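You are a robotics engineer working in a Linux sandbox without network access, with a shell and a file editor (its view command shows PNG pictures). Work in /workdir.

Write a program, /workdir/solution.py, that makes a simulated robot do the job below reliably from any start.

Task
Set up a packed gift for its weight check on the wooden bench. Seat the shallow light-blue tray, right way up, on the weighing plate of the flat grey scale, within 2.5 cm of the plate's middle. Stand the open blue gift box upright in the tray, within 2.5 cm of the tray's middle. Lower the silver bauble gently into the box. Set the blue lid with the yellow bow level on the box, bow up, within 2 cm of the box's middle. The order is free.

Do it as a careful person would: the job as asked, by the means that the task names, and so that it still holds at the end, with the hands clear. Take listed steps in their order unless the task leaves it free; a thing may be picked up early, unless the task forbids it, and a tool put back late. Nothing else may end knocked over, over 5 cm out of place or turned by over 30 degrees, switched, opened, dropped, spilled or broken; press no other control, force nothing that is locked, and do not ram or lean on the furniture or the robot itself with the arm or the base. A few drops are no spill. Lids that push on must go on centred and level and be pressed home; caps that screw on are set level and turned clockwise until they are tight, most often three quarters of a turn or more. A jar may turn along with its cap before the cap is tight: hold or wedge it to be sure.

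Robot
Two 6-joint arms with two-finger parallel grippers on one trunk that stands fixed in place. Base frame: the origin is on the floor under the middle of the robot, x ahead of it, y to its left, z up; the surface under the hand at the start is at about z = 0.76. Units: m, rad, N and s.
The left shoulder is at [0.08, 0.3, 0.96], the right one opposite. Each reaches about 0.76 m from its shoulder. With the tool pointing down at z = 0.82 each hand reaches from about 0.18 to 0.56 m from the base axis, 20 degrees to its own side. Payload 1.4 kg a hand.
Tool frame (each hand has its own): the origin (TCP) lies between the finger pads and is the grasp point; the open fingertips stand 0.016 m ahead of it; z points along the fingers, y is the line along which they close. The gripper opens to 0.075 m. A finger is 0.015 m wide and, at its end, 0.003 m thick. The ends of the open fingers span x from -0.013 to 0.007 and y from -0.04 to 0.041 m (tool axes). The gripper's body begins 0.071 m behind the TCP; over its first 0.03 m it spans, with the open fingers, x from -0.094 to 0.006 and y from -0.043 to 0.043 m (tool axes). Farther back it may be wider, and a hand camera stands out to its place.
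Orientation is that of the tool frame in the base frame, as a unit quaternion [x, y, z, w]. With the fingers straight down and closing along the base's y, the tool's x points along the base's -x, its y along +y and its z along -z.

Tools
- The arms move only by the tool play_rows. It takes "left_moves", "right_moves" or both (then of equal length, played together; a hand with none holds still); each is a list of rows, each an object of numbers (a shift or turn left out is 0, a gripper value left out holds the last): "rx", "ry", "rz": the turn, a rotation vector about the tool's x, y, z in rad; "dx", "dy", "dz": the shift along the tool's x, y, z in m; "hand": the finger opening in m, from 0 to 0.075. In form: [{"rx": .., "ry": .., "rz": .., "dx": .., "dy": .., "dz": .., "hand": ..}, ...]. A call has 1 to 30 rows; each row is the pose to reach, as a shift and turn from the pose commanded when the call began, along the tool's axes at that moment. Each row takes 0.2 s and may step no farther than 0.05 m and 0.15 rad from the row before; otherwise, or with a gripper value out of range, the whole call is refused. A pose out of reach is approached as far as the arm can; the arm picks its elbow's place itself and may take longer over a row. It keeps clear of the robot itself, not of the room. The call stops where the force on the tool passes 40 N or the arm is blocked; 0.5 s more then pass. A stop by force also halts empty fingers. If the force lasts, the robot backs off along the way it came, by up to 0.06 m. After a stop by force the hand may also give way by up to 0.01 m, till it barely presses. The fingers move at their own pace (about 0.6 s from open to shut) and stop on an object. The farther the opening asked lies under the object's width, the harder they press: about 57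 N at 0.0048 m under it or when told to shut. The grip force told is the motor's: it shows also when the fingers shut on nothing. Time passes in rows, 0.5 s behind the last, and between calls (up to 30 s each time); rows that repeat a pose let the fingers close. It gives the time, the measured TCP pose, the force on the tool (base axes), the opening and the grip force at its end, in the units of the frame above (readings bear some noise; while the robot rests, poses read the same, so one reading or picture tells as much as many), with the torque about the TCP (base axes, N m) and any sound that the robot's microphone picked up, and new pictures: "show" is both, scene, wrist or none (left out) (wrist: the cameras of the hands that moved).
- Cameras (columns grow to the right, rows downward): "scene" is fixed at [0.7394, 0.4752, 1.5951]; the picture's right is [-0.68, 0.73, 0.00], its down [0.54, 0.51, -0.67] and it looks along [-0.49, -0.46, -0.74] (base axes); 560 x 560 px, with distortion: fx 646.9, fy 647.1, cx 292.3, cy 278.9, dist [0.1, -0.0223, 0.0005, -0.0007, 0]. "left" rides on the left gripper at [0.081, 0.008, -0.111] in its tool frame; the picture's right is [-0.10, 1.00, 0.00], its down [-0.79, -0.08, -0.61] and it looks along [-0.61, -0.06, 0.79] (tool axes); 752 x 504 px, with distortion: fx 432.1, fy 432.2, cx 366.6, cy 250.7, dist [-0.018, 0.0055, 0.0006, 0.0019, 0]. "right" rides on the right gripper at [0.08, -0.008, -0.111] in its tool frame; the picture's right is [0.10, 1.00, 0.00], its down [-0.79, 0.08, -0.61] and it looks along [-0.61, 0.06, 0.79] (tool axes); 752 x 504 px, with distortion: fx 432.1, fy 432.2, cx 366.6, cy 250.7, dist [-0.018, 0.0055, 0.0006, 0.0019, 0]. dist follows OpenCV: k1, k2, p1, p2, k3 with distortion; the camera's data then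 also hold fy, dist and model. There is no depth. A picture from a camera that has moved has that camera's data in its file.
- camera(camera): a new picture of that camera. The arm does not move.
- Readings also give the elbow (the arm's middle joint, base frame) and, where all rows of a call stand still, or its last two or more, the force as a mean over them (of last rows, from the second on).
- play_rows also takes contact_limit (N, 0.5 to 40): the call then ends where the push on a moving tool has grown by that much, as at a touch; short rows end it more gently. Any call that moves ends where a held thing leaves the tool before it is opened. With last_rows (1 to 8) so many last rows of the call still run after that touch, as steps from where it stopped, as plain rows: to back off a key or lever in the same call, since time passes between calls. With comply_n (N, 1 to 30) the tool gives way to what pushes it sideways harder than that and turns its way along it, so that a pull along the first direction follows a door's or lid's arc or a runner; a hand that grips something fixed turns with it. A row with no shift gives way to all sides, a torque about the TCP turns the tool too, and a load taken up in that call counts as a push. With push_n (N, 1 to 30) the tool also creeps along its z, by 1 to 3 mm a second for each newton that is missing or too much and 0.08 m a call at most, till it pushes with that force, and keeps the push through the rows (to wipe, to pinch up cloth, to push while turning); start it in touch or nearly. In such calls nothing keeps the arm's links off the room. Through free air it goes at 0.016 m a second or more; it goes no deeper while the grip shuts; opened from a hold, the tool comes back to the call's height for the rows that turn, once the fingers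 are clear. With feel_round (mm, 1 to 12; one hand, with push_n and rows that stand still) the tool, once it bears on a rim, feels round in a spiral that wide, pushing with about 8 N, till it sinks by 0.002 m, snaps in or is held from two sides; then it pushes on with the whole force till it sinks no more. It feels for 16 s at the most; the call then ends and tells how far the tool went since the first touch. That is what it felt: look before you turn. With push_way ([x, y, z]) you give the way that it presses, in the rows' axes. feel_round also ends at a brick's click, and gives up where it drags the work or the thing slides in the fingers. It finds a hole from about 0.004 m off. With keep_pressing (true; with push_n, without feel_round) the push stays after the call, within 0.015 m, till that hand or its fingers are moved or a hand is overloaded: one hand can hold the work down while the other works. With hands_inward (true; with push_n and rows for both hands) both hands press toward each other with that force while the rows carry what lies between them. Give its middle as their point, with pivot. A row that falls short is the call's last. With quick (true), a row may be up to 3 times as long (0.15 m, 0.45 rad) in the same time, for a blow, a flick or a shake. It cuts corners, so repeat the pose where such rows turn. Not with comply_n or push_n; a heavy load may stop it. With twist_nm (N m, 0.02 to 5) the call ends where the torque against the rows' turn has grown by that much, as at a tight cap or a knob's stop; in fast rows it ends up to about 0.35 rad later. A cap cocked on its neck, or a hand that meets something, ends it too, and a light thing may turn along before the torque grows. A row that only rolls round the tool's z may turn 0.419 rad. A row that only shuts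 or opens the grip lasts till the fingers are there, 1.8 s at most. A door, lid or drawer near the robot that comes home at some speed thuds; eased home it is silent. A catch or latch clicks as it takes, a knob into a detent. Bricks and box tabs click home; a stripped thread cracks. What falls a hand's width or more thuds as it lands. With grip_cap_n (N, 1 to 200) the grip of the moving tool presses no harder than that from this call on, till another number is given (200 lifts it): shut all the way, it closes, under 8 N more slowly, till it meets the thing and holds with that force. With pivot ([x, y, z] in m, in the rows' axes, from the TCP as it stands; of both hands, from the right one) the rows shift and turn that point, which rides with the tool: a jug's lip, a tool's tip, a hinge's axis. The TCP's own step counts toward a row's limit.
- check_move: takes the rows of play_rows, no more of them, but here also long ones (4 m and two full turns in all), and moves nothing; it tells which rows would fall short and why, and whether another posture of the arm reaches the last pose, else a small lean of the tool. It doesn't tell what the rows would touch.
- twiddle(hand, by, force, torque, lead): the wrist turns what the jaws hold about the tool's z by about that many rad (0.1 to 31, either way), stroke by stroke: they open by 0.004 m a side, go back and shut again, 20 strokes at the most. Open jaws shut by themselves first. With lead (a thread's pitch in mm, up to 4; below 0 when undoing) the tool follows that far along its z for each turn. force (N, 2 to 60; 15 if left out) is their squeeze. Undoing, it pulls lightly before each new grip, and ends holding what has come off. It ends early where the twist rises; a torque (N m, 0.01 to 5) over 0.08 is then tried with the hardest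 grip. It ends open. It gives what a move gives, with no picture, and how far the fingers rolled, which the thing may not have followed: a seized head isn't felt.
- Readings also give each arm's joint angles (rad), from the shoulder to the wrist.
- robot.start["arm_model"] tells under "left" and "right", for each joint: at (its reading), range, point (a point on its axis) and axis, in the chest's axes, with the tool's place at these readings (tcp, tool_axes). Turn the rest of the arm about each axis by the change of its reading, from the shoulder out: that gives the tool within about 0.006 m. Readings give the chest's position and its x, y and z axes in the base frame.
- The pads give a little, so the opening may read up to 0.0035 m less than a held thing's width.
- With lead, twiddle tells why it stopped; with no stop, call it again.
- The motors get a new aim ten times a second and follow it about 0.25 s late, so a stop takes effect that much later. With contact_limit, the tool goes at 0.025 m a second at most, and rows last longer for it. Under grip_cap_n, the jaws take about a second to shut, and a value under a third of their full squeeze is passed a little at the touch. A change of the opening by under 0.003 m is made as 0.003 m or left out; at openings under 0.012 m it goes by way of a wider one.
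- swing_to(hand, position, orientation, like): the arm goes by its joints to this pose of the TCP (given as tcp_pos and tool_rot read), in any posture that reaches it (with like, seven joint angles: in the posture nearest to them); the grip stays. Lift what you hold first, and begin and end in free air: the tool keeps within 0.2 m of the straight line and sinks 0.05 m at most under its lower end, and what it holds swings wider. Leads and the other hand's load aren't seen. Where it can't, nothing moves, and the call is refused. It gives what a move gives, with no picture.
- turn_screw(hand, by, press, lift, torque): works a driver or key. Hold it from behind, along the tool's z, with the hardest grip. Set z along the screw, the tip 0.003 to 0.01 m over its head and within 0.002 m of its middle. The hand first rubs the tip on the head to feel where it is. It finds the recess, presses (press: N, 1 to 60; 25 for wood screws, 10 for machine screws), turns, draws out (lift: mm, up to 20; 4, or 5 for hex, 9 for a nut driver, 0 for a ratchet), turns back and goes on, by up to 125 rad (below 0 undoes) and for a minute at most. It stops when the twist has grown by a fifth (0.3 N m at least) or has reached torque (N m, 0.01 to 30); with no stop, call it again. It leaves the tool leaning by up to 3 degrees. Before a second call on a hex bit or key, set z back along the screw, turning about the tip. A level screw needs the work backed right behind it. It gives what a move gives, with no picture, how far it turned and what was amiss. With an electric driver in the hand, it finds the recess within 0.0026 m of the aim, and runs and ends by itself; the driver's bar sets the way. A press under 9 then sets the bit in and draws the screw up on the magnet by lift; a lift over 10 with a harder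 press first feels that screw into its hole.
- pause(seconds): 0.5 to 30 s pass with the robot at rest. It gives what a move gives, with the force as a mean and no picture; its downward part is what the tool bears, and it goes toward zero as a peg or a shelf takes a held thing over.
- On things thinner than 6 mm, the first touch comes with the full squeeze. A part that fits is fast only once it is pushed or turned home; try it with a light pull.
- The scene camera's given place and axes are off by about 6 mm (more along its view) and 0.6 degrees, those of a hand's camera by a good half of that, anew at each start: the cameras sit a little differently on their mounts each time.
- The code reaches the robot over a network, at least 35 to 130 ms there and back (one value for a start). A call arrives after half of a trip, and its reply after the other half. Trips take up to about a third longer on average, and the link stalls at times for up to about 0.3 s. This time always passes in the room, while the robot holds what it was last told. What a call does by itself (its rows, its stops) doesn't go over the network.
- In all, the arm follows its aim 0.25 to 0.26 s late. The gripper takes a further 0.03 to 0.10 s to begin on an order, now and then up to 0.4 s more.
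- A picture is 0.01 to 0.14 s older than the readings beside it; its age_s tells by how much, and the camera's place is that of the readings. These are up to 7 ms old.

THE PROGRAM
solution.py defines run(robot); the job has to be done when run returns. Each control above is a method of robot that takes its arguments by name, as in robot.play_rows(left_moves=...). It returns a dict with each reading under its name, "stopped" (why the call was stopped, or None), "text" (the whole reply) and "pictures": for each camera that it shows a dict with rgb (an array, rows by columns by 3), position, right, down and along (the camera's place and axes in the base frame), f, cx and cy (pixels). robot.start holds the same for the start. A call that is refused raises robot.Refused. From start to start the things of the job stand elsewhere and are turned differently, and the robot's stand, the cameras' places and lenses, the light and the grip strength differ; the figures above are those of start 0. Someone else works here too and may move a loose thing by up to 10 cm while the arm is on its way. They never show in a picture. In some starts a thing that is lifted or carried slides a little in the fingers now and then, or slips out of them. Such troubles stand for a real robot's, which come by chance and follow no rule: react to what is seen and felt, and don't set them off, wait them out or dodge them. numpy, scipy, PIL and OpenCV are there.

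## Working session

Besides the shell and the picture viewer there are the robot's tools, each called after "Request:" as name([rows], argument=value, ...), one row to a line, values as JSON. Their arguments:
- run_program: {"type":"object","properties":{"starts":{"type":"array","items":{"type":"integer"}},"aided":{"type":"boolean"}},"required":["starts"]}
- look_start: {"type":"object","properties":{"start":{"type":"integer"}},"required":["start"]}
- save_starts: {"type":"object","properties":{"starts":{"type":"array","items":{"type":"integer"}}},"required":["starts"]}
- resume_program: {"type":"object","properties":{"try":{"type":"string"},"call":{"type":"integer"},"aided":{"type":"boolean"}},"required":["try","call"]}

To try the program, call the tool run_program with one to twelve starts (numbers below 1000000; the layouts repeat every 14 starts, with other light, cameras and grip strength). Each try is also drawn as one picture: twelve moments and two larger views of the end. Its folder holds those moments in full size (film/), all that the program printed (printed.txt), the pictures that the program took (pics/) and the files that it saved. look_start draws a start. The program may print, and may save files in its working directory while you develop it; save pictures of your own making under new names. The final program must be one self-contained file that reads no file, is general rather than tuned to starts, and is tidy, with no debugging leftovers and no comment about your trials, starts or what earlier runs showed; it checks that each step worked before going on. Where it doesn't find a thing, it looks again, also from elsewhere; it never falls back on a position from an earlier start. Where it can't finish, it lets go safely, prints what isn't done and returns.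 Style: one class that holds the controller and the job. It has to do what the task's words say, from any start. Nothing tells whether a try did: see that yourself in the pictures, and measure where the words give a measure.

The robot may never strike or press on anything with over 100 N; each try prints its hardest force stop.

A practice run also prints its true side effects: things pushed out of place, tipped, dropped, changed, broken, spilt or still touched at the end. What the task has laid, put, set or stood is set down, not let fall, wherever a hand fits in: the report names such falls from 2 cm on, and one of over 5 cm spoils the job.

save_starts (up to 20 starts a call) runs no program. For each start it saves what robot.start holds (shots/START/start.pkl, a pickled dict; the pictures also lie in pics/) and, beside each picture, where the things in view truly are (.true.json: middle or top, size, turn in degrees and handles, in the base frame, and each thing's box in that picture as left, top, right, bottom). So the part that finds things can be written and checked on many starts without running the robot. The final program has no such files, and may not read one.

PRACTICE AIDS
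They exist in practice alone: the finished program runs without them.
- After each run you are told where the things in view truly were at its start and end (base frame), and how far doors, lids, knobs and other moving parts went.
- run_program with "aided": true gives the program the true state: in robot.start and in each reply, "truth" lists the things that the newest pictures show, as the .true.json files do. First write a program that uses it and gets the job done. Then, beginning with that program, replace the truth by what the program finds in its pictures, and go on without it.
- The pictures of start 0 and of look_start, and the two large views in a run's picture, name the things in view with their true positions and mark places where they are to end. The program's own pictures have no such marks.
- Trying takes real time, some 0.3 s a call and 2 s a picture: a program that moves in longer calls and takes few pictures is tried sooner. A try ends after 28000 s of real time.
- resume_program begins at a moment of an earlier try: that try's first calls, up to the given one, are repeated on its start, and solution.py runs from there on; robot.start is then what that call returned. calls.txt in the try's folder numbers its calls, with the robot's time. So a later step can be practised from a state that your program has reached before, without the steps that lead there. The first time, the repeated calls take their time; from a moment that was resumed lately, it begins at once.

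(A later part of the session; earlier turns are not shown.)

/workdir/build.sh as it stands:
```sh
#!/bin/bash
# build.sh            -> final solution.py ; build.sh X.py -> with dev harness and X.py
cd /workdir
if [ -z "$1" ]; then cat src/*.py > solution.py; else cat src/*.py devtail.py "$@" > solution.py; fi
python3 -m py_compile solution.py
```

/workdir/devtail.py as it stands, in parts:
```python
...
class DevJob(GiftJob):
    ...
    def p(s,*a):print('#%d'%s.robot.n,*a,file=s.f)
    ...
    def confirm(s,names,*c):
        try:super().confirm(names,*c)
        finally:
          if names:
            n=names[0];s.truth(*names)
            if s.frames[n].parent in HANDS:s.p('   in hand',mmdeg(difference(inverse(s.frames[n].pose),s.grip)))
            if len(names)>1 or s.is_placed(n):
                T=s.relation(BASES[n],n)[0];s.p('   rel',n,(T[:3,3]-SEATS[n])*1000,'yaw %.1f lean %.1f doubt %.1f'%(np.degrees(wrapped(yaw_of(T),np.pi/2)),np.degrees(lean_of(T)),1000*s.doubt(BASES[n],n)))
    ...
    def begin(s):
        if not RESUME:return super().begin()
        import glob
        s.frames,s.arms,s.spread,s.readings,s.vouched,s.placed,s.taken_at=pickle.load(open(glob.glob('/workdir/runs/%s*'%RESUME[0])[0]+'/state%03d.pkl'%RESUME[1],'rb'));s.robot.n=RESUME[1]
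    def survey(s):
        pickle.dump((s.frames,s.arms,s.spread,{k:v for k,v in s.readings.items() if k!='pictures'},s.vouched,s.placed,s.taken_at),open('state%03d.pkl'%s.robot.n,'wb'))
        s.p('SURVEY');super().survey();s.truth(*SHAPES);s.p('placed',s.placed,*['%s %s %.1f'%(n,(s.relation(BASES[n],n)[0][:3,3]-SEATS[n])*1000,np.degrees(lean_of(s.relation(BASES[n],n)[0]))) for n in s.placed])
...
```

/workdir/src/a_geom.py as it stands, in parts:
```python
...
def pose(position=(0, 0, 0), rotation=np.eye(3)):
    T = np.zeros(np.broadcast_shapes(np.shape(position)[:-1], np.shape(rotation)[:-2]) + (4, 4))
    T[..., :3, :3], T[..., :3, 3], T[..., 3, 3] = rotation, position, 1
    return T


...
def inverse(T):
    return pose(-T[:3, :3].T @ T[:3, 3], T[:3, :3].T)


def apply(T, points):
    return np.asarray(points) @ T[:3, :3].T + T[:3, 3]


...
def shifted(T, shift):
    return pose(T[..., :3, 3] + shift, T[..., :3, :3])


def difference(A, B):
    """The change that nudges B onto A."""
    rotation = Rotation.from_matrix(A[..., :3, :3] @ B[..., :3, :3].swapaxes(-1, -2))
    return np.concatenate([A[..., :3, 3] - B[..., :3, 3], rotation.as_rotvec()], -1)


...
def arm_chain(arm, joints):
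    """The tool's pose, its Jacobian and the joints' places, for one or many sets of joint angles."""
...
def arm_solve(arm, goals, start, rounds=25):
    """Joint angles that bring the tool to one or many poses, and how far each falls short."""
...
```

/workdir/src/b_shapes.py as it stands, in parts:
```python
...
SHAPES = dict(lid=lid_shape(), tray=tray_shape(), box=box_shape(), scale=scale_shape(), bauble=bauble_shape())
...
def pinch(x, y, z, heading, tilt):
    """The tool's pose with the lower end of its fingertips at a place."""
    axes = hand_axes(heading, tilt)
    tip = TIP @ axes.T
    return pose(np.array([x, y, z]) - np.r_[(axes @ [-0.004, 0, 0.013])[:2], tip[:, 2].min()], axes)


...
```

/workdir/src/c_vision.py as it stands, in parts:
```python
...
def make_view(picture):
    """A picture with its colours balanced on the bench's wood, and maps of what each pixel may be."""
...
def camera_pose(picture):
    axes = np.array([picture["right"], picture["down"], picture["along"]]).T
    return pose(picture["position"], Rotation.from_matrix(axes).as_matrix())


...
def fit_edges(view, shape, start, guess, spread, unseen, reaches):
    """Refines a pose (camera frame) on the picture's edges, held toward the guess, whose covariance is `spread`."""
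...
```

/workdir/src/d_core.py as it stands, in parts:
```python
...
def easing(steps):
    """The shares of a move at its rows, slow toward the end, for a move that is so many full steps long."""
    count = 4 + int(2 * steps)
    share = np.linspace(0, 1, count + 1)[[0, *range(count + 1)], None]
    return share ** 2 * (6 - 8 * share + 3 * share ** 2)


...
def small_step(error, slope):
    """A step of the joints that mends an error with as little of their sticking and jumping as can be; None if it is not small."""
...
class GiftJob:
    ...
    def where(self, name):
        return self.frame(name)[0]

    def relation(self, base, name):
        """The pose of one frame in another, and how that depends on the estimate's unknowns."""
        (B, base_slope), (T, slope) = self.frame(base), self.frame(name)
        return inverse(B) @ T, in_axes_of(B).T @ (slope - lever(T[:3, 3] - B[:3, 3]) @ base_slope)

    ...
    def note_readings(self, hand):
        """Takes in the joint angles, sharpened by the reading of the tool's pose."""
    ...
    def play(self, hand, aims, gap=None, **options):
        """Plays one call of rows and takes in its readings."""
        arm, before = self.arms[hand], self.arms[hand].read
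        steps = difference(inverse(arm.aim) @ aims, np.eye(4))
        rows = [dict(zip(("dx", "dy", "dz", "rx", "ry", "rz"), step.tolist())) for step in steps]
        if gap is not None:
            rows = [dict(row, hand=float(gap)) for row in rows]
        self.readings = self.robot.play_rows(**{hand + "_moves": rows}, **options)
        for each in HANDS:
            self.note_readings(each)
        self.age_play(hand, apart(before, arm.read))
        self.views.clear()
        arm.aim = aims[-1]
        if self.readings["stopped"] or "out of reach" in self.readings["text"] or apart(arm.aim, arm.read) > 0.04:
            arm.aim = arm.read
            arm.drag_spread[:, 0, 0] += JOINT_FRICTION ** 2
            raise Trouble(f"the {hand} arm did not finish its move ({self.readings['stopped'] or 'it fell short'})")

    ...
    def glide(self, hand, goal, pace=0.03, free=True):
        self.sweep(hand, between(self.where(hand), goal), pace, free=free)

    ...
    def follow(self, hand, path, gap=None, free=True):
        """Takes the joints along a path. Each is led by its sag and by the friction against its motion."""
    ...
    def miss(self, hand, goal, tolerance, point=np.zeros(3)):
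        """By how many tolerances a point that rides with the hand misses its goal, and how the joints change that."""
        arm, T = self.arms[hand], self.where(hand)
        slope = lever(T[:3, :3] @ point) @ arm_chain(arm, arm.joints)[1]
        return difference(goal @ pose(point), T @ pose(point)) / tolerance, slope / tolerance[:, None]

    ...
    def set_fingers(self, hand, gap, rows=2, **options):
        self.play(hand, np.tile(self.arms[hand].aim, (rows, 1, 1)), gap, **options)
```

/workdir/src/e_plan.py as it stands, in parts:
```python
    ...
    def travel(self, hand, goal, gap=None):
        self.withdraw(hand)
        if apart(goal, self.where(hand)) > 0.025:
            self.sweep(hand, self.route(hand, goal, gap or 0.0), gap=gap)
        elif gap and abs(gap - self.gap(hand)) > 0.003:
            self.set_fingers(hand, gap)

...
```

```bash
cd /workdir && cat > tmp/x_step.py <<'E'
RESUME=('014_start4',91)
class Exp(DevJob):
    def run(s):
        s.begin();s.survey();hand='left';name='bauble';arm=s.arms[hand]
        grip=pinch(0,0,0.03,np.radians(5),np.radians(53));s.frames[name].pose[:3,:3]=np.eye(3)
        goal=lambda r:shifted(s.where(name)@grip,[0,0,r])
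        s.travel(hand,goal(0.035),0.036);s.confirm([name],hand)
        def shot(tag):
            z=arm.read[2,3];p=s.robot.camera(camera=hand)['pictures'][hand];v=make_view(p)
            g=s.relation('left_camera',name)[0]
            f=fit_edges(v,SHAPES[name],g,g,np.eye(6)*0.01**2,lambda T,pl,o:np.zeros_like(o),(16,8,4,3))
            ball=camera_pose(p)[:3,:3]@f.pose[:3,3]
            s.p('X',tag,'read %.1f cam %.1f'%(z*1000,(camera_pose(p)@inverse(arm.mount))[2,3]*1000),'true %.1f'%(-1000*(s.where(hand)[:3,:3]@apply(s.frames['left_camera'].pose,f.pose[:3,3]))[2]),'t %.1f'%s.readings['time_s'],np.array(s.readings['left_joint angles'])[[1,3,4]]*1000)
        for i in range(5):
            s.glide(hand,goal(0.035),0.012);s.glide(hand,goal(0.01),0.012)
            if i%2:s.follow(hand,arm.joints+np.array([0,0,0,0.012,0,0])*(i-2)*easing(0.5))
            shot('moved');s.readings=s.robot.pause(seconds=3);s.note_readings(hand);shot('paused')
            s.set_fingers(hand,0.036,8);shot('held')
            s.set_fingers(hand,0.026,2);shot('narrow');s.set_fingers(hand,0.014,6);shot('shut');s.set_fingers(hand,0.036,3);shot('open')
def run(robot):
    j=Exp(robot)
    try:j.run()
    except Exception:
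        import traceback;print(traceback.format_exc()[-600:])
E
./build.sh tmp/x_step.py
```

```text
(no output)
```

Request:
resume_program(try="runs/014_start4", call=91)

```text
start 4: the program ran to its end; ended at 300 s after 77 calls; force stops 0; side effects: none; picture: runs/019_start4/film.png
truly, at the start (base frame, m): weighing tray middle [0.504, 0.295, 0.766], turned -90.0 degrees; parcel scale pan top [0.658, -0.02, 0.778], turned -90.0 degrees; gift box middle [0.556, -0.221, 0.808], turned 19.0 degrees; weighing tray floor top [0.504, 0.295, 0.762], turned -90.0 degrees; round bauble middle [0.711, 0.164, 0.797], turned 55.0 degrees; gift box top [0.556, -0.221, 0.764], turned 19.0 degrees; box lid middle [0.421, 0.087, 0.786], turned -3.0 degrees; parcel scale tare button middle [0.554, -0.075, 0.779], slid to -0.0 (shut 0.0, open 0.002); tall glitter penguin middle [0.682, 0.351, 0.942], turned -98.0 degrees; stock card middle [0.625, -0.45, 0.76], turned -87.0 degrees; small glitter penguin middle [0.441, 0.63, 0.886], turned -90.0 degrees; ink pad middle [0.75, -0.38, 0.768], turned -90.0 degrees; parcel scale middle [0.64, -0.02, 0.769], turned -90.0 degrees
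truly, at the end (base frame, m): weighing tray middle [0.653, -0.023, 0.784], turned -90.0 degrees; gift box middle [0.652, -0.022, 0.828], turned 0.0 degrees; round bauble middle [0.711, 0.164, 0.797], turned 55.0 degrees; box lid middle [0.421, 0.087, 0.786], turned -3.0 degrees; tall glitter penguin middle [0.682, 0.351, 0.942], turned -98.0 degrees; parcel scale middle [0.64, -0.02, 0.769], turned -90.0 degrees; top right bench drawer middle [0.57, 0.12, 0.629], slid to 0.0 (shut 0.0, open 0.42); parcel scale tare button middle [0.554, -0.075, 0.779], slid to -0.0 (shut 0.0, open 0.002); price checker middle [0.985, 0.298, 0.995], turned -90.0 degrees; printer switch middle [0.963, -0.04, 0.85], turned to 9.0 degrees (shut 9.0, open -9.0); data cable middle [1.034, 0.078, 0.764]; print key middle [0.963, -0.11, 0.849], slid to -0.0 (shut 0.0, open 0.002); price checker switch middle [1.092, 0.205, 0.807], turned to 9.0 degrees (shut 9.0, open -9.0); ticket printer middle [1.01, -0.08, 0.804], turned -90.0 degrees; middle right bench drawer middle [0.57, 0.12, 0.442], slid to 0.0 (shut 0.0, open 0.42); printer lid middle [1.053, -0.08, 0.854], turned to -0.0 degrees (shut 0.0, open 100.0)
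truly, parts that move: parcel scale tare button slides from 0 (shut) to 2 (open) mm: -0 at the start, -0 to -0 on the way, -0 at the end; print key slides from 0 (shut) to 2 (open) mm: -0 at the start, -0 to -0 on the way, -0 at the end; printer switch turns from 9 (shut) to -9 (open) degrees: 9 at the start, 9 to 9 on the way, 9 at the end; turntable switch turns from 9 (shut) to -9 (open) degrees: 9 at the start, 9 to 9 on the way, 9 at the end; printer lid turns from 0 (shut) to 100 (open) degrees: -0 at the start, -0 to -0 on the way, -0 at the end; top right bench drawer slides from 0 (shut) to 420 (open) mm: 0 at the start, 0 to 0 on the way, 0 at the end; price checker switch turns from 9 (shut) to -9 (open) degrees: 9 at the start, 9 to 9 on the way, 9 at the end; middle right bench drawer slides from 0 (shut) to 420 (open) mm: 0 at the start, 0 to 0 on the way, 0 at the end
```

```bash
cd /workdir && grep ' X ' runs/019*/dev.txt
```

```text
#104 X moved read 836.5 cam 836.3 true 56.2 t 219.4 [1154.  824.  318.]
#106 X paused read 835.9 cam 835.7 true 55.8 t 223.1 [1154.  824.  318.]
#108 X held read 835.6 cam 835.5 true 55.5 t 225.4 [1154.  824.  318.]
#110 X narrow read 833.1 cam 833.1 true 53.0 t 227.1 [1155.  833.  309.]
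#112 X shut read 832.9 cam 832.9 true 52.8 t 229.2 [1155.  833.  309.]
#114 X open read 832.3 cam 832.4 true 52.2 t 230.7 [1157.  833.  311.]
#118 X moved read 836.1 cam 836.2 true 55.7 t 237.8 [1155.  822.  314.]
#120 X paused read 836.2 cam 836.4 true 56.0 t 241.5 [1155.  820.  314.]
#122 X held read 836.3 cam 836.5 true 56.0 t 243.8 [1155.  820.  314.]
#124 X narrow read 836.9 cam 837.2 true 56.8 t 245.1 [1155.  822.  311.]
#126 X shut read 837.3 cam 837.4 true 57.2 t 247.3 [1157.  820.  309.]
#128 X open read 837.8 cam 837.8 true 57.6 t 248.9 [1157.  815.  312.]
#131 X moved read 837.1 cam 837.0 true 57.1 t 253.8 [1155.  815.  328.]
#133 X paused read 836.6 cam 836.6 true 56.6 t 257.4 [1155.  815.  328.]
#135 X held read 836.1 cam 836.3 true 56.4 t 259.7 [1155.  815.  328.]
#137 X narrow read 834.4 cam 834.1 true 54.1 t 261.0 [1157.  822.  323.]
#139 X shut read 832.9 cam 833.0 true 52.7 t 263.5 [1161.  817.  328.]
#141 X open read 832.9 cam 833.0 true 52.7 t 265.0 [1161.  819.  328.]
#145 X moved read 836.3 cam 836.4 true 55.9 t 272.2 [1150.  824.  332.]
#147 X paused read 836.1 cam 836.2 true 55.8 t 275.9 [1150.  826.  332.]
#149 X held read 836.1 cam 836.2 true 55.7 t 278.2 [1150.  826.  332.]
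#151 X narrow read 836.1 cam 836.2 true 55.7 t 280.0 [1150.  826.  332.]
#153 X shut read 836.0 cam 836.2 true 55.7 t 282.1 [1150.  824.  332.]
#155 X open read 836.1 cam 836.2 true 55.7 t 283.6 [1150.  822.  332.]
#158 X moved read 836.4 cam 836.7 true 56.5 t 288.5 [1152.  826.  318.]
#160 X paused read 835.9 cam 836.3 true 56.0 t 292.2 [1152.  827.  318.]
#162 X held read 835.8 cam 836.0 true 55.8 t 294.5 [1152.  827.  318.]
#164 X narrow read 833.8 cam 833.8 true 53.7 t 296.0 [1155.  829.  318.]
#166 X shut read 833.7 cam 833.7 true 53.6 t 298.4 [1154.  831.  314.]
#168 X open read 833.5 cam 833.5 true 53.4 t 299.9 [1154.  833.  314.]
```

```bash
cd /workdir && python3 - <<'E'
def sub(path,old,new):
    s=open(path).read();assert old in s,(path,old);open(path,'w').write(s.replace(old,new,1))
sub('src/d_core.py','rows = [dict(row, hand=float(gap)) for row in rows]','rows = [dict(row, hand=float(each)) for row, each in zip(rows, np.resize(gap, len(rows)))]')
E
cat > tmp/x_step.py <<'E'
RESUME=('014_start4',91)
class Exp(DevJob):
    def run(s):
        s.begin();s.survey();hand='left';name='bauble';arm=s.arms[hand];rng=np.random.default_rng(0)
        grip=pinch(0,0,0.03,np.radians(5),np.radians(53));s.frames[name].pose[:3,:3]=np.eye(3)
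        goal=lambda r:shifted(s.where(name)@grip,[0,0,r])
        s.travel(hand,goal(0.035),0.036);s.confirm([name],hand)
        TOL=np.array([0.0022,0.0022,0.0008,0.07,0.07,0.07])
        for i in range(12):
            G=goal(0.02+0.004*rng.random());v='BCD'[i%3]
            s.glide(hand,goal(0.05),0.012);s.glide(hand,G,0.012);out=[]
            err=lambda:'%.1f,%.1f,%.1f'%tuple(difference(s.where(hand),G)[:3]*1000)
            out.append(err());gaps=[0.046,0.036]*2
            s.play(hand,np.tile(arm.aim,(4,1,1)),gaps);out.append(err())
            for k in range(6):
                e,sl=s.miss(hand,G,TOL)
                if np.linalg.norm(e)<1:break
                if v=='B':aim=shifted(arm.aim,(e*TOL)[:3]*0.8)
                else:
                    step=small_step(e,sl)
                    if step is None:step=np.linalg.solve(sl,e)
                    q=arm_solve(arm,arm.aim,arm.joints)[0]+step
                    aim=arm_chain(arm,q)[0];out.append('j'+''.join(str(j) for j in np.flatnonzero(np.abs(step)>1e-9)))
                if v=='D':s.follow(hand,arm.joints+step*easing(np.abs(step).max()/0.02));aim=arm.aim
                s.play(hand,np.tile(aim,(4,1,1)),gaps);out.append(err())
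            z=arm.read[2,3];s.set_fingers(hand,0.014,6);out.append('shut %.1f'%((arm.read[2,3]-z)*1000));s.set_fingers(hand,0.036,2)
            s.p('X',v,*out)
def run(robot):
    j=Exp(robot)
    try:j.run()
    except Exception:
        import traceback;print(traceback.format_exc()[-600:])
E
./build.sh tmp/x_step.py
```

```text
(no output)
```

Request:
resume_program(try="runs/014_start4", call=91)

```text
start 4: the program ran to its end; ended at 449 s after 115 calls; force stops 0; side effects: none; picture: runs/020_start4/film.png
truly, at the start (base frame, m): weighing tray middle [0.504, 0.295, 0.766], turned -90.0 degrees; parcel scale pan top [0.658, -0.02, 0.778], turned -90.0 degrees; gift box middle [0.556, -0.221, 0.808], turned 19.0 degrees; weighing tray floor top [0.504, 0.295, 0.762], turned -90.0 degrees; round bauble middle [0.711, 0.164, 0.797], turned 55.0 degrees; gift box top [0.556, -0.221, 0.764], turned 19.0 degrees; box lid middle [0.421, 0.087, 0.786], turned -3.0 degrees; parcel scale tare button middle [0.554, -0.075, 0.779], slid to -0.0 (shut 0.0, open 0.002); tall glitter penguin middle [0.682, 0.351, 0.942], turned -98.0 degrees; stock card middle [0.625, -0.45, 0.76], turned -87.0 degrees; small glitter penguin middle [0.441, 0.63, 0.886], turned -90.0 degrees; ink pad middle [0.75, -0.38, 0.768], turned -90.0 degrees; parcel scale middle [0.64, -0.02, 0.769], turned -90.0 degrees
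truly, at the end (base frame, m): weighing tray middle [0.653, -0.023, 0.784], turned -90.0 degrees; gift box middle [0.652, -0.022, 0.828], turned 0.0 degrees; round bauble middle [0.711, 0.164, 0.797], turned 55.0 degrees; box lid middle [0.421, 0.087, 0.786], turned -3.0 degrees; tall glitter penguin middle [0.682, 0.351, 0.942], turned -98.0 degrees; parcel scale middle [0.64, -0.02, 0.769], turned -90.0 degrees; top right bench drawer middle [0.57, 0.12, 0.629], slid to 0.0 (shut 0.0, open 0.42); parcel scale tare button middle [0.554, -0.075, 0.779], slid to -0.0 (shut 0.0, open 0.002); price checker middle [0.985, 0.298, 0.995], turned -90.0 degrees; printer switch middle [0.963, -0.04, 0.85], turned to 9.0 degrees (shut 9.0, open -9.0); data cable middle [1.034, 0.078, 0.764]; print key middle [0.963, -0.11, 0.849], slid to -0.0 (shut 0.0, open 0.002); ticket printer middle [1.01, -0.08, 0.804], turned -90.0 degrees; price checker switch middle [1.092, 0.205, 0.807], turned to 9.0 degrees (shut 9.0, open -9.0); printer lid middle [1.053, -0.08, 0.854], turned to -0.0 degrees (shut 0.0, open 100.0); middle right bench drawer middle [0.57, 0.12, 0.442], slid to 0.0 (shut 0.0, open 0.42)
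truly, parts that move: parcel scale tare button slides from 0 (shut) to 2 (open) mm: -0 at the start, -0 to -0 on the way, -0 at the end; print key slides from 0 (shut) to 2 (open) mm: -0 at the start, -0 to -0 on the way, -0 at the end; printer switch turns from 9 (shut) to -9 (open) degrees: 9 at the start, 9 to 9 on the way, 9 at the end; turntable switch turns from 9 (shut) to -9 (open) degrees: 9 at the start, 9 to 9 on the way, 9 at the end; printer lid turns from 0 (shut) to 100 (open) degrees: -0 at the start, -0 to -0 on the way, -0 at the end; top right bench drawer slides from 0 (shut) to 420 (open) mm: 0 at the start, 0 to 0 on the way, 0 at the end; price checker switch turns from 9 (shut) to -9 (open) degrees: 9 at the start, 9 to 9 on the way, 9 at the end; middle right bench drawer slides from 0 (shut) to 420 (open) mm: 0 at the start, 0 to 0 on the way, 0 at the end
```

```bash
cd /workdir && grep ' X ' runs/020*/dev.txt | sort -k3,3 -s
```

```text
#109 X B 1.0,0.4,2.9 0.6,1.6,-3.6 -0.5,1.1,-3.4 -0.6,1.2,-3.3 -0.2,0.5,0.3 shut 0.1
#140 X B -0.5,0.3,-4.2 -0.3,-0.4,-6.7 -1.0,1.0,-6.2 -0.4,-0.1,-0.5 shut -0.3
#164 X B 1.2,1.1,0.5 0.6,-0.7,-2.2 -0.7,0.5,-5.1 -0.5,1.5,-2.6 -0.0,0.7,-0.4 shut -0.2
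#184 X B -0.7,-1.4,-2.6 -0.4,-0.8,-5.4 -1.1,1.3,-5.8 -0.3,-1.2,-0.1 shut -1.9
#116 X C -0.7,-2.4,-0.4 -0.2,-3.4,-1.3 j045 -1.2,0.7,-2.4 j0345 0.7,-1.1,-0.0 shut 0.0
#145 X C 0.6,0.4,-0.1 0.5,0.1,-0.4 shut -0.2
#170 X C 0.5,0.5,2.2 0.2,-0.4,-0.9 j045 0.1,1.2,-0.4 shut -0.2
#191 X C -0.7,-0.5,-0.0 -0.3,0.2,-2.7 j0345 -0.5,-0.7,-1.3 j25 0.3,0.2,0.6 shut -3.2
#133 X D -0.7,-2.3,-3.5 -0.7,-1.5,-6.5 j234 -1.4,1.3,-1.3 j35 1.7,1.7,-0.1 j05 1.4,0.1,0.8 j35 -0.3,1.4,-1.3 j34 2.4,-0.2,0.2 j034 -0.7,2.0,-1.4 shut 0.2
#156 X D 0.1,1.5,1.2 -0.3,1.5,-2.8 j0345 1.0,-0.8,1.8 j034 0.3,-0.2,1.6 j034 0.0,-0.2,-0.2 shut 0.0
#177 X D -0.4,-1.1,-0.2 -0.3,-0.8,-1.7 j34 1.5,0.9,0.3 shut 0.3
#206 X D 0.0,-0.5,-1.0 -0.4,-0.5,-4.8 j235 -0.8,1.1,-2.2 j0345 0.8,0.3,1.3 j34 -0.8,-0.5,1.1 j04 1.3,-0.5,1.9 j35 -0.8,0.2,0.6 shut 0.2
```

```bash
cd /workdir; ls; wc -l src/*.py devtail.py; cat build.sh; cat empty.py; cat src/a_geom.py src/b_shapes.py
```

```text
__pycache__
build.sh
devlib.py
devtail.py
empty.py
exp1.py
exp2.py
exp3.py
explore1.py
explore2.py
explore3.py
pics
runs
shots
solution.py
src
start0
tmp
  151 src/a_geom.py
  281 src/b_shapes.py
  329 src/c_vision.py
  404 src/d_core.py
  134 src/e_plan.py
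  203 src/f_job.py
   82 devtail.py
 1584 total
#!/bin/bash
# build.sh            -> final solution.py ; build.sh X.py -> with dev harness and X.py
cd /workdir
if [ -z "$1" ]; then cat src/*.py > solution.py; else cat src/*.py devtail.py "$@" > solution.py; fi
python3 -m py_compile solution.py
ROUNDS=7
from collections import Counter
from contextlib import suppress
from copy import deepcopy
from itertools import combinations, product
from types import SimpleNamespace

import cv2
import numpy as np
from scipy.spatial import ConvexHull
from scipy.spatial.transform import Rotation

UP = np.array([0.0, 0.0, 1.0])


# ---------------------------------------------------------------- poses (4 x 4 matrices)

def pose(position=(0, 0, 0), rotation=np.eye(3)):
    T = np.zeros(np.broadcast_shapes(np.shape(position)[:-1], np.shape(rotation)[:-2]) + (4, 4))
    T[..., :3, :3], T[..., :3, 3], T[..., 3, 3] = rotation, position, 1
    return T


def turn(vector):
    return Rotation.from_rotvec(vector).as_matrix()


def flat_pose(x, y, z, yaw):
    return pose((x, y, z), turn(UP * yaw))


def inverse(T):
    return pose(-T[:3, :3].T @ T[:3, 3], T[:3, :3].T)


def apply(T, points):
    return np.asarray(points) @ T[:3, :3].T + T[:3, 3]


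def apply_each(poses, points):
    return points @ poses[:, :3, :3].swapaxes(1, 2) + poses[:, None, :3, 3]


def nudged(T, change):
    """T shifted by change[:3] and turned about its own origin by change[3:], in the parent's axes."""
    return pose(T[..., :3, 3] + change[..., :3], turn(change[..., 3:]) @ T[..., :3, :3])


def shifted(T, shift):
    return pose(T[..., :3, 3] + shift, T[..., :3, :3])


def difference(A, B):
    """The change that nudges B onto A."""
    rotation = Rotation.from_matrix(A[..., :3, :3] @ B[..., :3, :3].swapaxes(-1, -2))
    return np.concatenate([A[..., :3, 3] - B[..., :3, 3], rotation.as_rotvec()], -1)


def apart(A, B, size=0.1):
    """How far the points of a thing of this size lie from each other at two poses, roughly."""
    return np.linalg.norm(difference(A, B) * np.repeat([1, size], 3), axis=-1)


def lever(offset):
    """Turns a nudge of a frame into the nudge of a point that rides at this offset from it."""
    matrix = np.eye(6)
    matrix[:3, 3:] = np.cross(offset, np.eye(3))
    return matrix


def in_axes_of(T):
    """Turns a nudge in the axes of T into one in its parent's axes."""
    return np.kron(np.eye(2), T[:3, :3])


def yaw_of(T):
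    return np.arctan2(T[1, 0], T[0, 0])


def lean_of(T):
    return np.arccos(np.clip(T[2, 2], -1, 1))


def between(A, B, spacing=0.02):
    """Poses along the straight way from A to B."""
    return nudged(A, np.linspace(0, 1, 2 + int(apart(A, B, 0.15) / spacing))[:, None] * difference(B, A))


def taut(heights):
    """The heights of a string pulled tight over these."""
    index = np.arange(len(heights))
    return np.max([np.interp(index, [0, a, b, index[-1]], heights[[0, a, b, -1]]) for a in index for b in index[a:]] + [heights], 0)


def wrapped(angle, period=2 * np.pi):
    return (angle + period / 2) % period - period / 2


def hand_axes(heading, tilt):
    """Fingers that close level and point down, raised by tilt toward the heading."""
    return turn(UP * heading) @ turn([0, -tilt, 0]) @ np.diag([-1.0, 1.0, -1.0])


# ---------------------------------------------------------------- arms

HANDS = ("left", "right")
DRIVEN = [0, 1, 3, 4, 5, 6]
JOINT_FRICTION = np.array([0.004, 0.015, 0.007, 0.006, 0.005, 0.0045])
JOINT_JERK = np.array([0.0006, 0.002, 0.004, 0.003, 0.001, 0.001])
JOINT_JUMP = np.array([0.002, 0.01, 0.009, 0.0035, 0.003, 0.004])


def make_arm(model, chest):
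    axes = np.array(model["axis"])[DRIVEN]
    return SimpleNamespace(
        points=apply(chest, model["point"])[DRIVEN], axes=axes / np.linalg.norm(axes, axis=1, keepdims=True) @ chest[:3, :3].T,
        at=np.array(model["at"])[DRIVEN], limits=np.array(model["range"])[DRIVEN].T,
        tool=chest @ pose(model["tcp"], Rotation.from_matrix(np.transpose(model["tool_axes"])).as_matrix()))


def arm_chain(arm, joints):
    """The tool's pose, its Jacobian and the joints' places, for one or many sets of joint angles."""
    T, points, axes = pose(np.zeros(joints.shape[:-1] + (3,))), [], []
    for point, axis, angle in zip(arm.points, arm.axes, (joints - arm.at).T):
        points.append(T[..., :3, :3] @ point + T[..., :3, 3])
        axes.append(T[..., :3, :3] @ axis)
        rotation = turn(np.multiply.outer(angle, axis))
        T = T @ pose(point - rotation @ point, rotation)
    T, points, axes = T @ arm.tool, np.stack(points, -2), np.stack(axes, -2)
    return T, np.concatenate([np.cross(axes, T[..., None, :3, 3] - points), axes], -1).swapaxes(-1, -2), points


def burden(arm, tools):
    """How each joint's sag and friction scale with the reach."""
    reach = np.linalg.norm(tools[..., :2, 3] - arm.points[0, :2], axis=-1)
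    return np.where(np.arange(6) == 1, 0.25 + 1.3 * reach[..., None], 1.0)


def arm_solve(arm, goals, start, rounds=25):
    """Joint angles that bring the tool to one or many poses, and how far each falls short."""
    joints, weight = np.broadcast_to(start, goals.shape[:-2] + (6,)), np.repeat([1, 0.2], 3)
    for _ in range(rounds):
        T, jacobian, _ = arm_chain(arm, joints)
        error, slope = difference(goals, T) * weight, jacobian * weight[:, None]
        short = np.linalg.norm(error, axis=-1)
        if short.max() < 1e-5:
            break
        back = slope.swapaxes(-1, -2)
        step = np.linalg.solve(back @ slope + (1e-5 + 0.02 * short[..., None, None]) * np.eye(6), back @ error[..., None])[..., 0]
        joints = np.clip(joints + step / np.maximum(np.abs(step).max(-1, keepdims=True) / 0.4, 1), *arm.limits)
    return joints, short


# ---------------------------------------------------------------- shapes of the things and the gripper

BENCH_Z = 0.76
SCALE_HEIGHT, PLATE_MIDDLE = 0.018, np.array([0.0, 0.018, 0.018])
TRAY_FLOOR, BOX_FLOOR, WALL = 0.002, 0.004, 0.003
BOW = np.array([[-0.046, -0.01, 0.03], [0.046, 0.01, 0.052]])

# Mixes of red, green and blue that fall off across an edge, and the least fall per pixel that counts.
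BLUE_MIX, COOL_MIX, GREY_MIX, GREEN_MIX, DARK_MIX, ANY_MIX = range(6)
MIXES = np.array([[-1.0, -0.2, 0.8], [-1.0, 0.0, 1.0], [-0.64, 0.0, 1.0], [-1.2, 2.4, -1.0], [-0.4, 0.0, -0.6]], np.float32)
LEAST_FALL = np.array([0.06, 0.025, 0.018, 0.025, 0.04, 0.025])
SIDES = [(np.array([a, b, 0.0]), np.array([-b, a, 0.0])) for a, b in ((1, 0), (0, 1), (-1, 0), (0, -1))]


def rounded_ring(half_x, half_y, z, radius=0.0, steps=1):
    return np.array([[sx * (half_x - radius + radius * np.cos(a)), sy * (half_y - radius + radius * np.sin(a)), z]
                     for sx in (-1, 1) for sy in (-1, 1) for a in np.linspace(0, np.pi / 2, steps)])


def mark(start, end, normal, falling, mix):
    """An edge drawn on a face with this normal; the colour mix falls off toward `falling`."""
    return SimpleNamespace(ends=np.array([start, end], float), normal=np.array(normal, float),
                           falling=np.array(falling, float), mix=mix)


def patch(colour, normal, xs, ys, zs, weight=1.0):
    """A grid of spots that show a colour when seen from the side of the normal."""
    return [(colour, (x, y, z), normal, weight) for x in xs for y in ys for z in zs]


def make_shape(colour, mix, half, height, hull, marks, spots, symmetry, outlined=np.inf):
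    """A shape whose frame is at the middle of its underside; from the height `outlined` up, its outline shows from above only."""
    for normal, along in SIDES:
        reach, width = np.abs(normal[:2]) @ half, np.abs(along[:2]) @ half
        for s in np.linspace(-0.85, 0.85, 5):
            place = normal * (reach + 0.007) + along * s * width
            spots += [("beside", place, normal, 1.0), ("beside", place + UP * height, -normal, 1.0)]
    return SimpleNamespace(colour=colour, mix=mix, half=np.array(half), height=height, hull=np.vstack(hull), marks=marks,
                           spots=[np.array(column) for column in zip(*spots)], symmetry=symmetry, radius=0.0, outlined=outlined)


def wrapped_sides(half, low, high):
    """The marks and spots of four blue walls, two of which bear the ribbon."""
    marks = [mark((s * 0.0091, f * (half + 0.0005), low), (s * 0.0091, f * (half + 0.0005), high), (0, f, 0), (-s, 0, 0), BLUE_MIX)
             for s in (-1, 1) for f in (-1, 1)]
    levels = np.linspace(high, low, int((high - low) / 0.025) + 2)[:-1] - 0.006
    spots = [("yellow" if s == 0 and normal[1] else "blue", normal * half + along * s + UP * z, normal, 1.0)
             for normal, along in SIDES for s in (-0.056, -0.028, 0, 0.028, 0.056) for z in levels]
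    return marks, spots


def tray_shape():
    spots = patch("pale", UP, np.linspace(-0.076, 0.076, 7), np.linspace(-0.061, 0.061, 6), [0.008])
    return make_shape("pale", COOL_MIX, (0.085, 0.07), 0.012, [rounded_ring(0.085, 0.0699, z) for z in (0, 0.0119)],
                      [], spots, np.pi)


def box_shape():
    half, height = 0.065, 0.0972
    marks, spots = wrapped_sides(half, 0.004, height - 0.004)
    marks += [mark(0.0646 * (n + t) + UP * height, 0.0646 * (n - t) + UP * height, n, -n, BLUE_MIX) for n, t in SIDES]
    spots += patch("liner", UP, np.linspace(-0.055, 0.055, 5), np.linspace(-0.055, 0.055, 5), [height])
    return make_shape("blue", BLUE_MIX, (half, half), height, [rounded_ring(half, half, z) for z in (0, height)],
                      marks, spots, np.pi, height)


def lid_shape():
    half, height = 0.0696, 0.0296
    marks, spots = wrapped_sides(half, 0.002, height - 0.003)
    marks += [mark((s * 0.0091, f * 0.024, height + 0.0005), (s * 0.0091, f * 0.065, height + 0.0005), UP, (-s, 0, 0), BLUE_MIX)
              for s in (-1, 1) for f in (-1, 1)]
    spots += patch("blue", UP, (-0.061, -0.04, -0.02, 0.02, 0.04, 0.061), (-0.061, -0.038, 0.038, 0.061), [height])
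    spots += patch("blue", UP, (-0.061, 0.061), (-0.013, 0.013), [height])
    spots += patch("yellow", UP, [0], np.linspace(-0.06, 0.06, 7), [height], 1.5)
    spots += patch("yellow", UP, (-0.035, -0.02, 0.02, 0.035), [0], [height + 0.015], 1.5)
    hull = [rounded_ring(half - inset, half - inset, z, 0.002, 2)
            for inset, z in ((0, 0), (0, height - 0.0034), (0.001, height - 0.001), (0.0034, height))]
    return make_shape("blue", BLUE_MIX, (half, half), height, hull, marks, spots, np.pi)


def scale_shape():
    top = SCALE_HEIGHT
    corners = [(-0.0301, -0.0975, top), (0.0301, -0.0975, top), (0.0301, -0.0731, top), (-0.0301, -0.0731, top)]
    marks = [mark(corners[i], corners[(i + 1) % 4], UP, SIDES[i - 1][0], GREEN_MIX) for i in range(4)]
    spots = patch("grey", UP, np.linspace(-0.074, 0.074, 6), np.linspace(-0.06, 0.098, 6), [top])
    spots += patch("grey", UP, (-0.07, -0.045), [-0.095], [top]) + patch("button", UP, [0.055], [-0.086], [top], 2.0)
    spots += patch("green", UP, (-0.023, 0.023), (-0.091, -0.08), [top], 1.5)
    hull = [rounded_ring(0.085 - inset, 0.1102 - inset, z, 0.019 - inset, 5) for inset, z in ((0, 0.0161), (0.0016, top))]
    return make_shape("grey", GREY_MIX, (0.085, 0.11), top, hull, marks, spots, 2 * np.pi)


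def bauble_shape():
    """The frame is at the ball's middle; the spots lie on a disc that faces the camera, y upward."""
    radius = 0.03
    spots = [(colour, (share * radius * np.cos(a), share * radius * np.sin(a) + lift, 0), UP, 1.0)
             for colour, share, lift, count in (("shiny", 0.25, 0.004, 6), ("shiny", 0.6, 0.006, 12), ("beside", 1.2, 0, 18))
             for a in np.arange(count) * 2 * np.pi / count]
    return SimpleNamespace(colour="shiny", mix=ANY_MIX, half=np.array([radius, radius]), height=radius, radius=radius,
                           spots=[np.array(column) for column in zip(*spots)], symmetry=0.0)


SHAPES = dict(lid=lid_shape(), tray=tray_shape(), box=box_shape(), scale=scale_shape(), bauble=bauble_shape())

# A finger's outline as the hand's camera sees it, and the solids that hide the view: x, outward from the pad, z.
FINGER_EDGES = (((0.005, 0.0032, 0.0175), (0.005, 0.0068, -0.0025), (0, 1, 0)),
                ((0.005, 0.0083, -0.0105), (0.005, 0.0189, -0.0355), (0, 1, 0)),
                ((-0.012, 0.0004, 0.0115), (-0.029, -0.001, -0.0235), (0, -1, 0)),
                ((0.003, -0.0006, 0.0193), (0.003, 0.0026, 0.0193), (0.6, 0, 0.8)))
FINGER_SOLIDS = (((0.003, 0, 0.02), (0.003, 0.003, 0.02), (-0.012, 0, 0.016), (0.005, 0.008, -0.007), (-0.022, -0.001, -0.01)),
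                 ((0.005, 0.008, -0.007), (-0.022, -0.001, -0.01), (0.005, 0.025, -0.046), (0.006, 0.025, -0.066),
                  (-0.05, -0.001, -0.066)))
PALM_SOLID = np.array([[x, y, z] for x, z in ((0.006, -0.06), (0.006, -0.1), (-0.05, -0.1)) for y in (-0.062, 0.062)])
OPEN = 0.075


def cuboid(xs, ys, zs):
    return np.array([(x, y, z) for x in xs for y in ys for z in zs])


WRIST_SOLIDS = [cuboid((-0.094, 0.006), (-0.055, 0.055), (-0.085, -0.066)), cuboid((-0.078, -0.01), (-0.034, 0.034), (-0.15, -0.085)),
                cuboid((-0.12, -0.01), (-0.034, 0.034), (-0.2, -0.135)), cuboid((0.072, 0.1), (-0.02, 0.02), (-0.13, -0.105)),
                cuboid((-0.01, 0.08), (-0.012, 0.012), (-0.124, -0.11))]


def finger_shape(gap):
    marks = [mark(*(np.array([a, b]) + [0, gap / 2, 0]) * [1, side, 1], (0.6, 0, -0.8), np.array(falling) * [1, side, 1], DARK_MIX)
             for side in (-1, 1) for a, b, falling in FINGER_EDGES]
    return SimpleNamespace(radius=0.0, hull=[], marks=marks)


def gripper_solids(gap):
    return [PALM_SOLID] + [(np.array(solid) + [0, gap / 2, 0]) * [1, side, 1] for side in (-1, 1) for solid in FINGER_SOLIDS]


def bounds_of(name):
    """The low and high corners of one block that stands for a thing."""
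    shape = SHAPES[name]
    if shape.radius:
        return np.full(3, -0.85 * shape.radius), np.full(3, 0.85 * shape.radius)
    return np.r_[-shape.half, 0], np.r_[shape.half, shape.height]


def arm_links(arm):
    """Solids round the upper arm and the forearm."""
    places = arm_chain(arm, arm.joints)[2]
    corners = cuboid((-0.025, 0.025), (-0.025, 0.025), (-0.025, 0.025))
    return [np.vstack([places[i] + corners, places[i + 1] + corners]) for i in (1, 2, 3)]


def open_walls(half_x, half_y, height, floor):
    return [((-half_x, -half_y, 0), (half_x, half_y, floor))] + [
        ((x0, y0, 0), (x1, y1, height)) for x0, y0, x1, y1 in (
            (-half_x, -half_y, WALL - half_x, half_y), (half_x - WALL, -half_y, half_x, half_y),
            (-half_x, -half_y, half_x, WALL - half_y), (-half_x, half_y - WALL, half_x, half_y))]


# What a thing is made of when it comes to keeping clear of it: blocks with their low and high corners.
BLOCKS = {name: np.array(blocks) for name, blocks in dict(
    tray=open_walls(0.085, 0.07, 0.012, TRAY_FLOOR), box=open_walls(0.065, 0.065, 0.097, BOX_FLOOR),
    lid=[((-0.07, -0.07, 0), (0.07, 0.07, 0.03)), BOW],
    scale=[((-0.085, -0.11, 0), (0.085, 0.11, SCALE_HEIGHT)), ((0.045, -0.096, 0), (0.065, -0.076, 0.024))],
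    bauble=[((-0.008, -0.008, 0), (0.008, 0.008, 0.045))],
    hand=[(solid.min(0), solid.max(0)) for solid in WRIST_SOLIDS + gripper_solids(OPEN)]).items()}


def distance_to(name, T, points):
    local = apply(inverse(T), points)
    distance = np.linalg.norm(local, axis=-1) - SHAPES[name].radius if name == "bauble" else np.inf
    for low, high in BLOCKS[name]:
        beyond = np.maximum(low - local, local - high)
        distance = np.minimum(distance, np.linalg.norm(np.maximum(beyond, 0), axis=-1) + np.minimum(beyond.max(-1), 0))
    return distance


def filled(solids, spacing=0.012):
    """Points that fill convex solids, given by their corners."""
    points = [np.linspace(a, b, 2 + int(np.linalg.norm(b - a) / spacing)) for solid in solids for a, b in combinations(solid, 2)]
    points = np.vstack(solids + points)
    return points[np.unique(np.round(points / spacing), axis=0, return_index=True)[1]]


def hand_points(gap):
    return np.vstack([filled(gripper_solids(gap)[1:], 0.008), filled([PALM_SOLID] + WRIST_SOLIDS, 0.02)])


def thing_points(name):
    points = filled([cuboid(*zip(*bounds_of(name)))], 0.015)
    if name == "bauble":
        return np.vstack([points / np.maximum(np.linalg.norm(points, axis=1, keepdims=True), 0.01), -UP]) * SHAPES[name].radius
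    return points


def depth_among(things, points):
    """How far the points have to rise to be over the bench and over every thing they stand above or in."""
    depth = BENCH_Z - points[:, 2].min()
    for name, T in things.items():
        local = apply(inverse(T), points)
        over = (np.abs(local[:, :2]) < SHAPES[name].half + 0.005).all(1)
        depth = np.max((BLOCKS[name][:, 1, 2].max() - local[:, 2])[over], initial=depth)
    return depth


# ---------------------------------------------------------------- grips

TILTS = np.radians(np.arange(5, 62, 4))
TIP = np.array([[0.003, 0, 0.02], [-0.012, 0, 0.016]])
OPENING = dict(tray=0.024, box=0.036, lid=0.046, bauble=0.036)
PARTING = dict(tray=0.014, box=0.022, lid=0.036, bauble=0.026)
GRIPPED = dict(tray=(0.0002, 0.009), box=(0.0002, 0.009), lid=(0.01, 0.026), bauble=(0.009, 0.02))
RISE = dict(tray=0.025, box=0.042, lid=0.03, bauble=0.028)
SQUEEZE = dict(tray=25, box=25, lid=25, bauble=15)


def pinch(x, y, z, heading, tilt):
    """The tool's pose with the lower end of its fingertips at a place."""
    axes = hand_axes(heading, tilt)
    tip = TIP @ axes.T
    return pose(np.array([x, y, z]) - np.r_[(axes @ [-0.004, 0, 0.013])[:2], tip[:, 2].min()], axes)


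def grips_on(name):
    """The tool's poses (in the thing's frame) that hold a thing, and how awkward each is."""
    if name == "lid":
        grips = [(pinch(0, 0, 0.032, heading, tilt), tilt) for heading in (0, np.pi) for tilt in TILTS]
    elif name == "bauble":
        grips = [(pinch(0, 0, 0.03, heading, tilt), tilt) for heading in np.arange(36) * np.pi / 18 for tilt in TILTS]
    else:
        half, low = SHAPES[name].half - WALL / 2, TRAY_FLOOR + 0.001 if name == "tray" else SHAPES[name].height - 0.028
        grips = [(pinch(*(normal[:2] * half + way * shift * along[:2]), low, np.arctan2(way * along[1], way * along[0]), tilt),
                  tilt + 12 * abs(shift))
                 for normal, along in SIDES for way in (-1, 1) for shift in (-0.03, -0.015, 0, 0.015, 0.03) for tilt in TILTS]
    return [np.array(column) for column in zip(*grips)]


# ---------------------------------------------------------------- ways of setting things down

# In the order of the job: what each thing goes on, its place there, and how far it may end from that.
BASES = dict(tray="scale", box="tray", bauble="box", lid="box")
SEATS = dict(tray=PLATE_MIDDLE, box=UP * TRAY_FLOOR, bauble=UP * (BOX_FLOOR + 0.03), lid=UP * 0.0704)
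SLACK = dict(tray=(0.017, 0.017, 0.01), box=(0.02, 0.006, 0.005), bauble=(0.045, 0.045, 0.02), lid=(0.006, 0.006, 0.006))
LEAN_SLACK = dict(tray=0.1, box=0.042, bauble=np.inf, lid=0.05)

# Stages: lean, shift toward the low side, height over the seat. The box and the lid fit closely: they go in with
# one side low, slide till that side bears, and only then come level.
STAGES = dict(tray=((0, 0, 0.022), (0, 0, 0.01), (0, 0, 0)),
              box=((0.12, -0.007, 0.028), (0.12, -0.007, 0.004), (0.12, 0.004, 0.004), (0, 0.003, 0.001), (0, 0.002, 0)),
              bauble=((0.17, 0, 0.106), (0, 0, 0.012), (0, 0, 0)),
              lid=((0.19, 0.006, 0.042), (0.19, 0.006, 0.017), (0.19, -0.003, 0.017), (0, -0.004, 0.014), (0, -0.0005, 0)))


def floor_at(name, things, places):
    """The height at which a thing would stand at each of these places."""
    floor = np.full(len(places), BENCH_Z)
    while name in BASES:
        base = BASES[name]
        if base in things:
            over = (np.abs(apply(inverse(things[base]), places)[:, :2]) < SHAPES[base].half).all(1)
            floor[over] = np.maximum(floor[over], things[base][2, 3] + SEATS[name][2] - SHAPES[name].radius)
        name = base
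    return floor


def way_in(name, offset, yaw, low, cost=0.0):
    """A thing's poses at each stage, in the frame of its base, and the point of it that leads."""
    pivot = np.r_[low * SHAPES[name].half * (name in ("box", "lid")), 0]
    low, turned = np.r_[low, 0], flat_pose(0, 0, 0, yaw)
    axis = np.cross(UP, low) / np.linalg.norm(low)
    poses = [pose(SEATS[name] + np.r_[offset, lift] + pivot + shift * low, turn(axis * lean)) @ pose(-pivot) @ turned
             for lean, shift, lift in STAGES[name]]
    return SimpleNamespace(poses=np.array(poses), lead=apply(inverse(turned), pivot), cost=cost)


def ways_in(name, yaw, homeward):
    """The ways onto a base, in whose frame the thing now has this yaw and the arm stands toward `homeward`."""
    if name == "bauble":
        return [way_in(name, homeward * near, yaw + swing, homeward, 10 * abs(near) + 0.1 * abs(swing))
                for near in (-0.016, -0.008, 0, 0.008) for swing in np.radians(np.arange(-50, 51, 10))]
    low = np.where(homeward < 0, -1, 1) * [name == "lid", 1]
    return [way_in(name, (0, -0.007 * (name == "tray")), goal, low, 0.12 * abs(wrapped(goal - yaw)))
            for goal in np.arange(0, 4, 2 if name == "tray" else 1) * np.pi / 2]
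```

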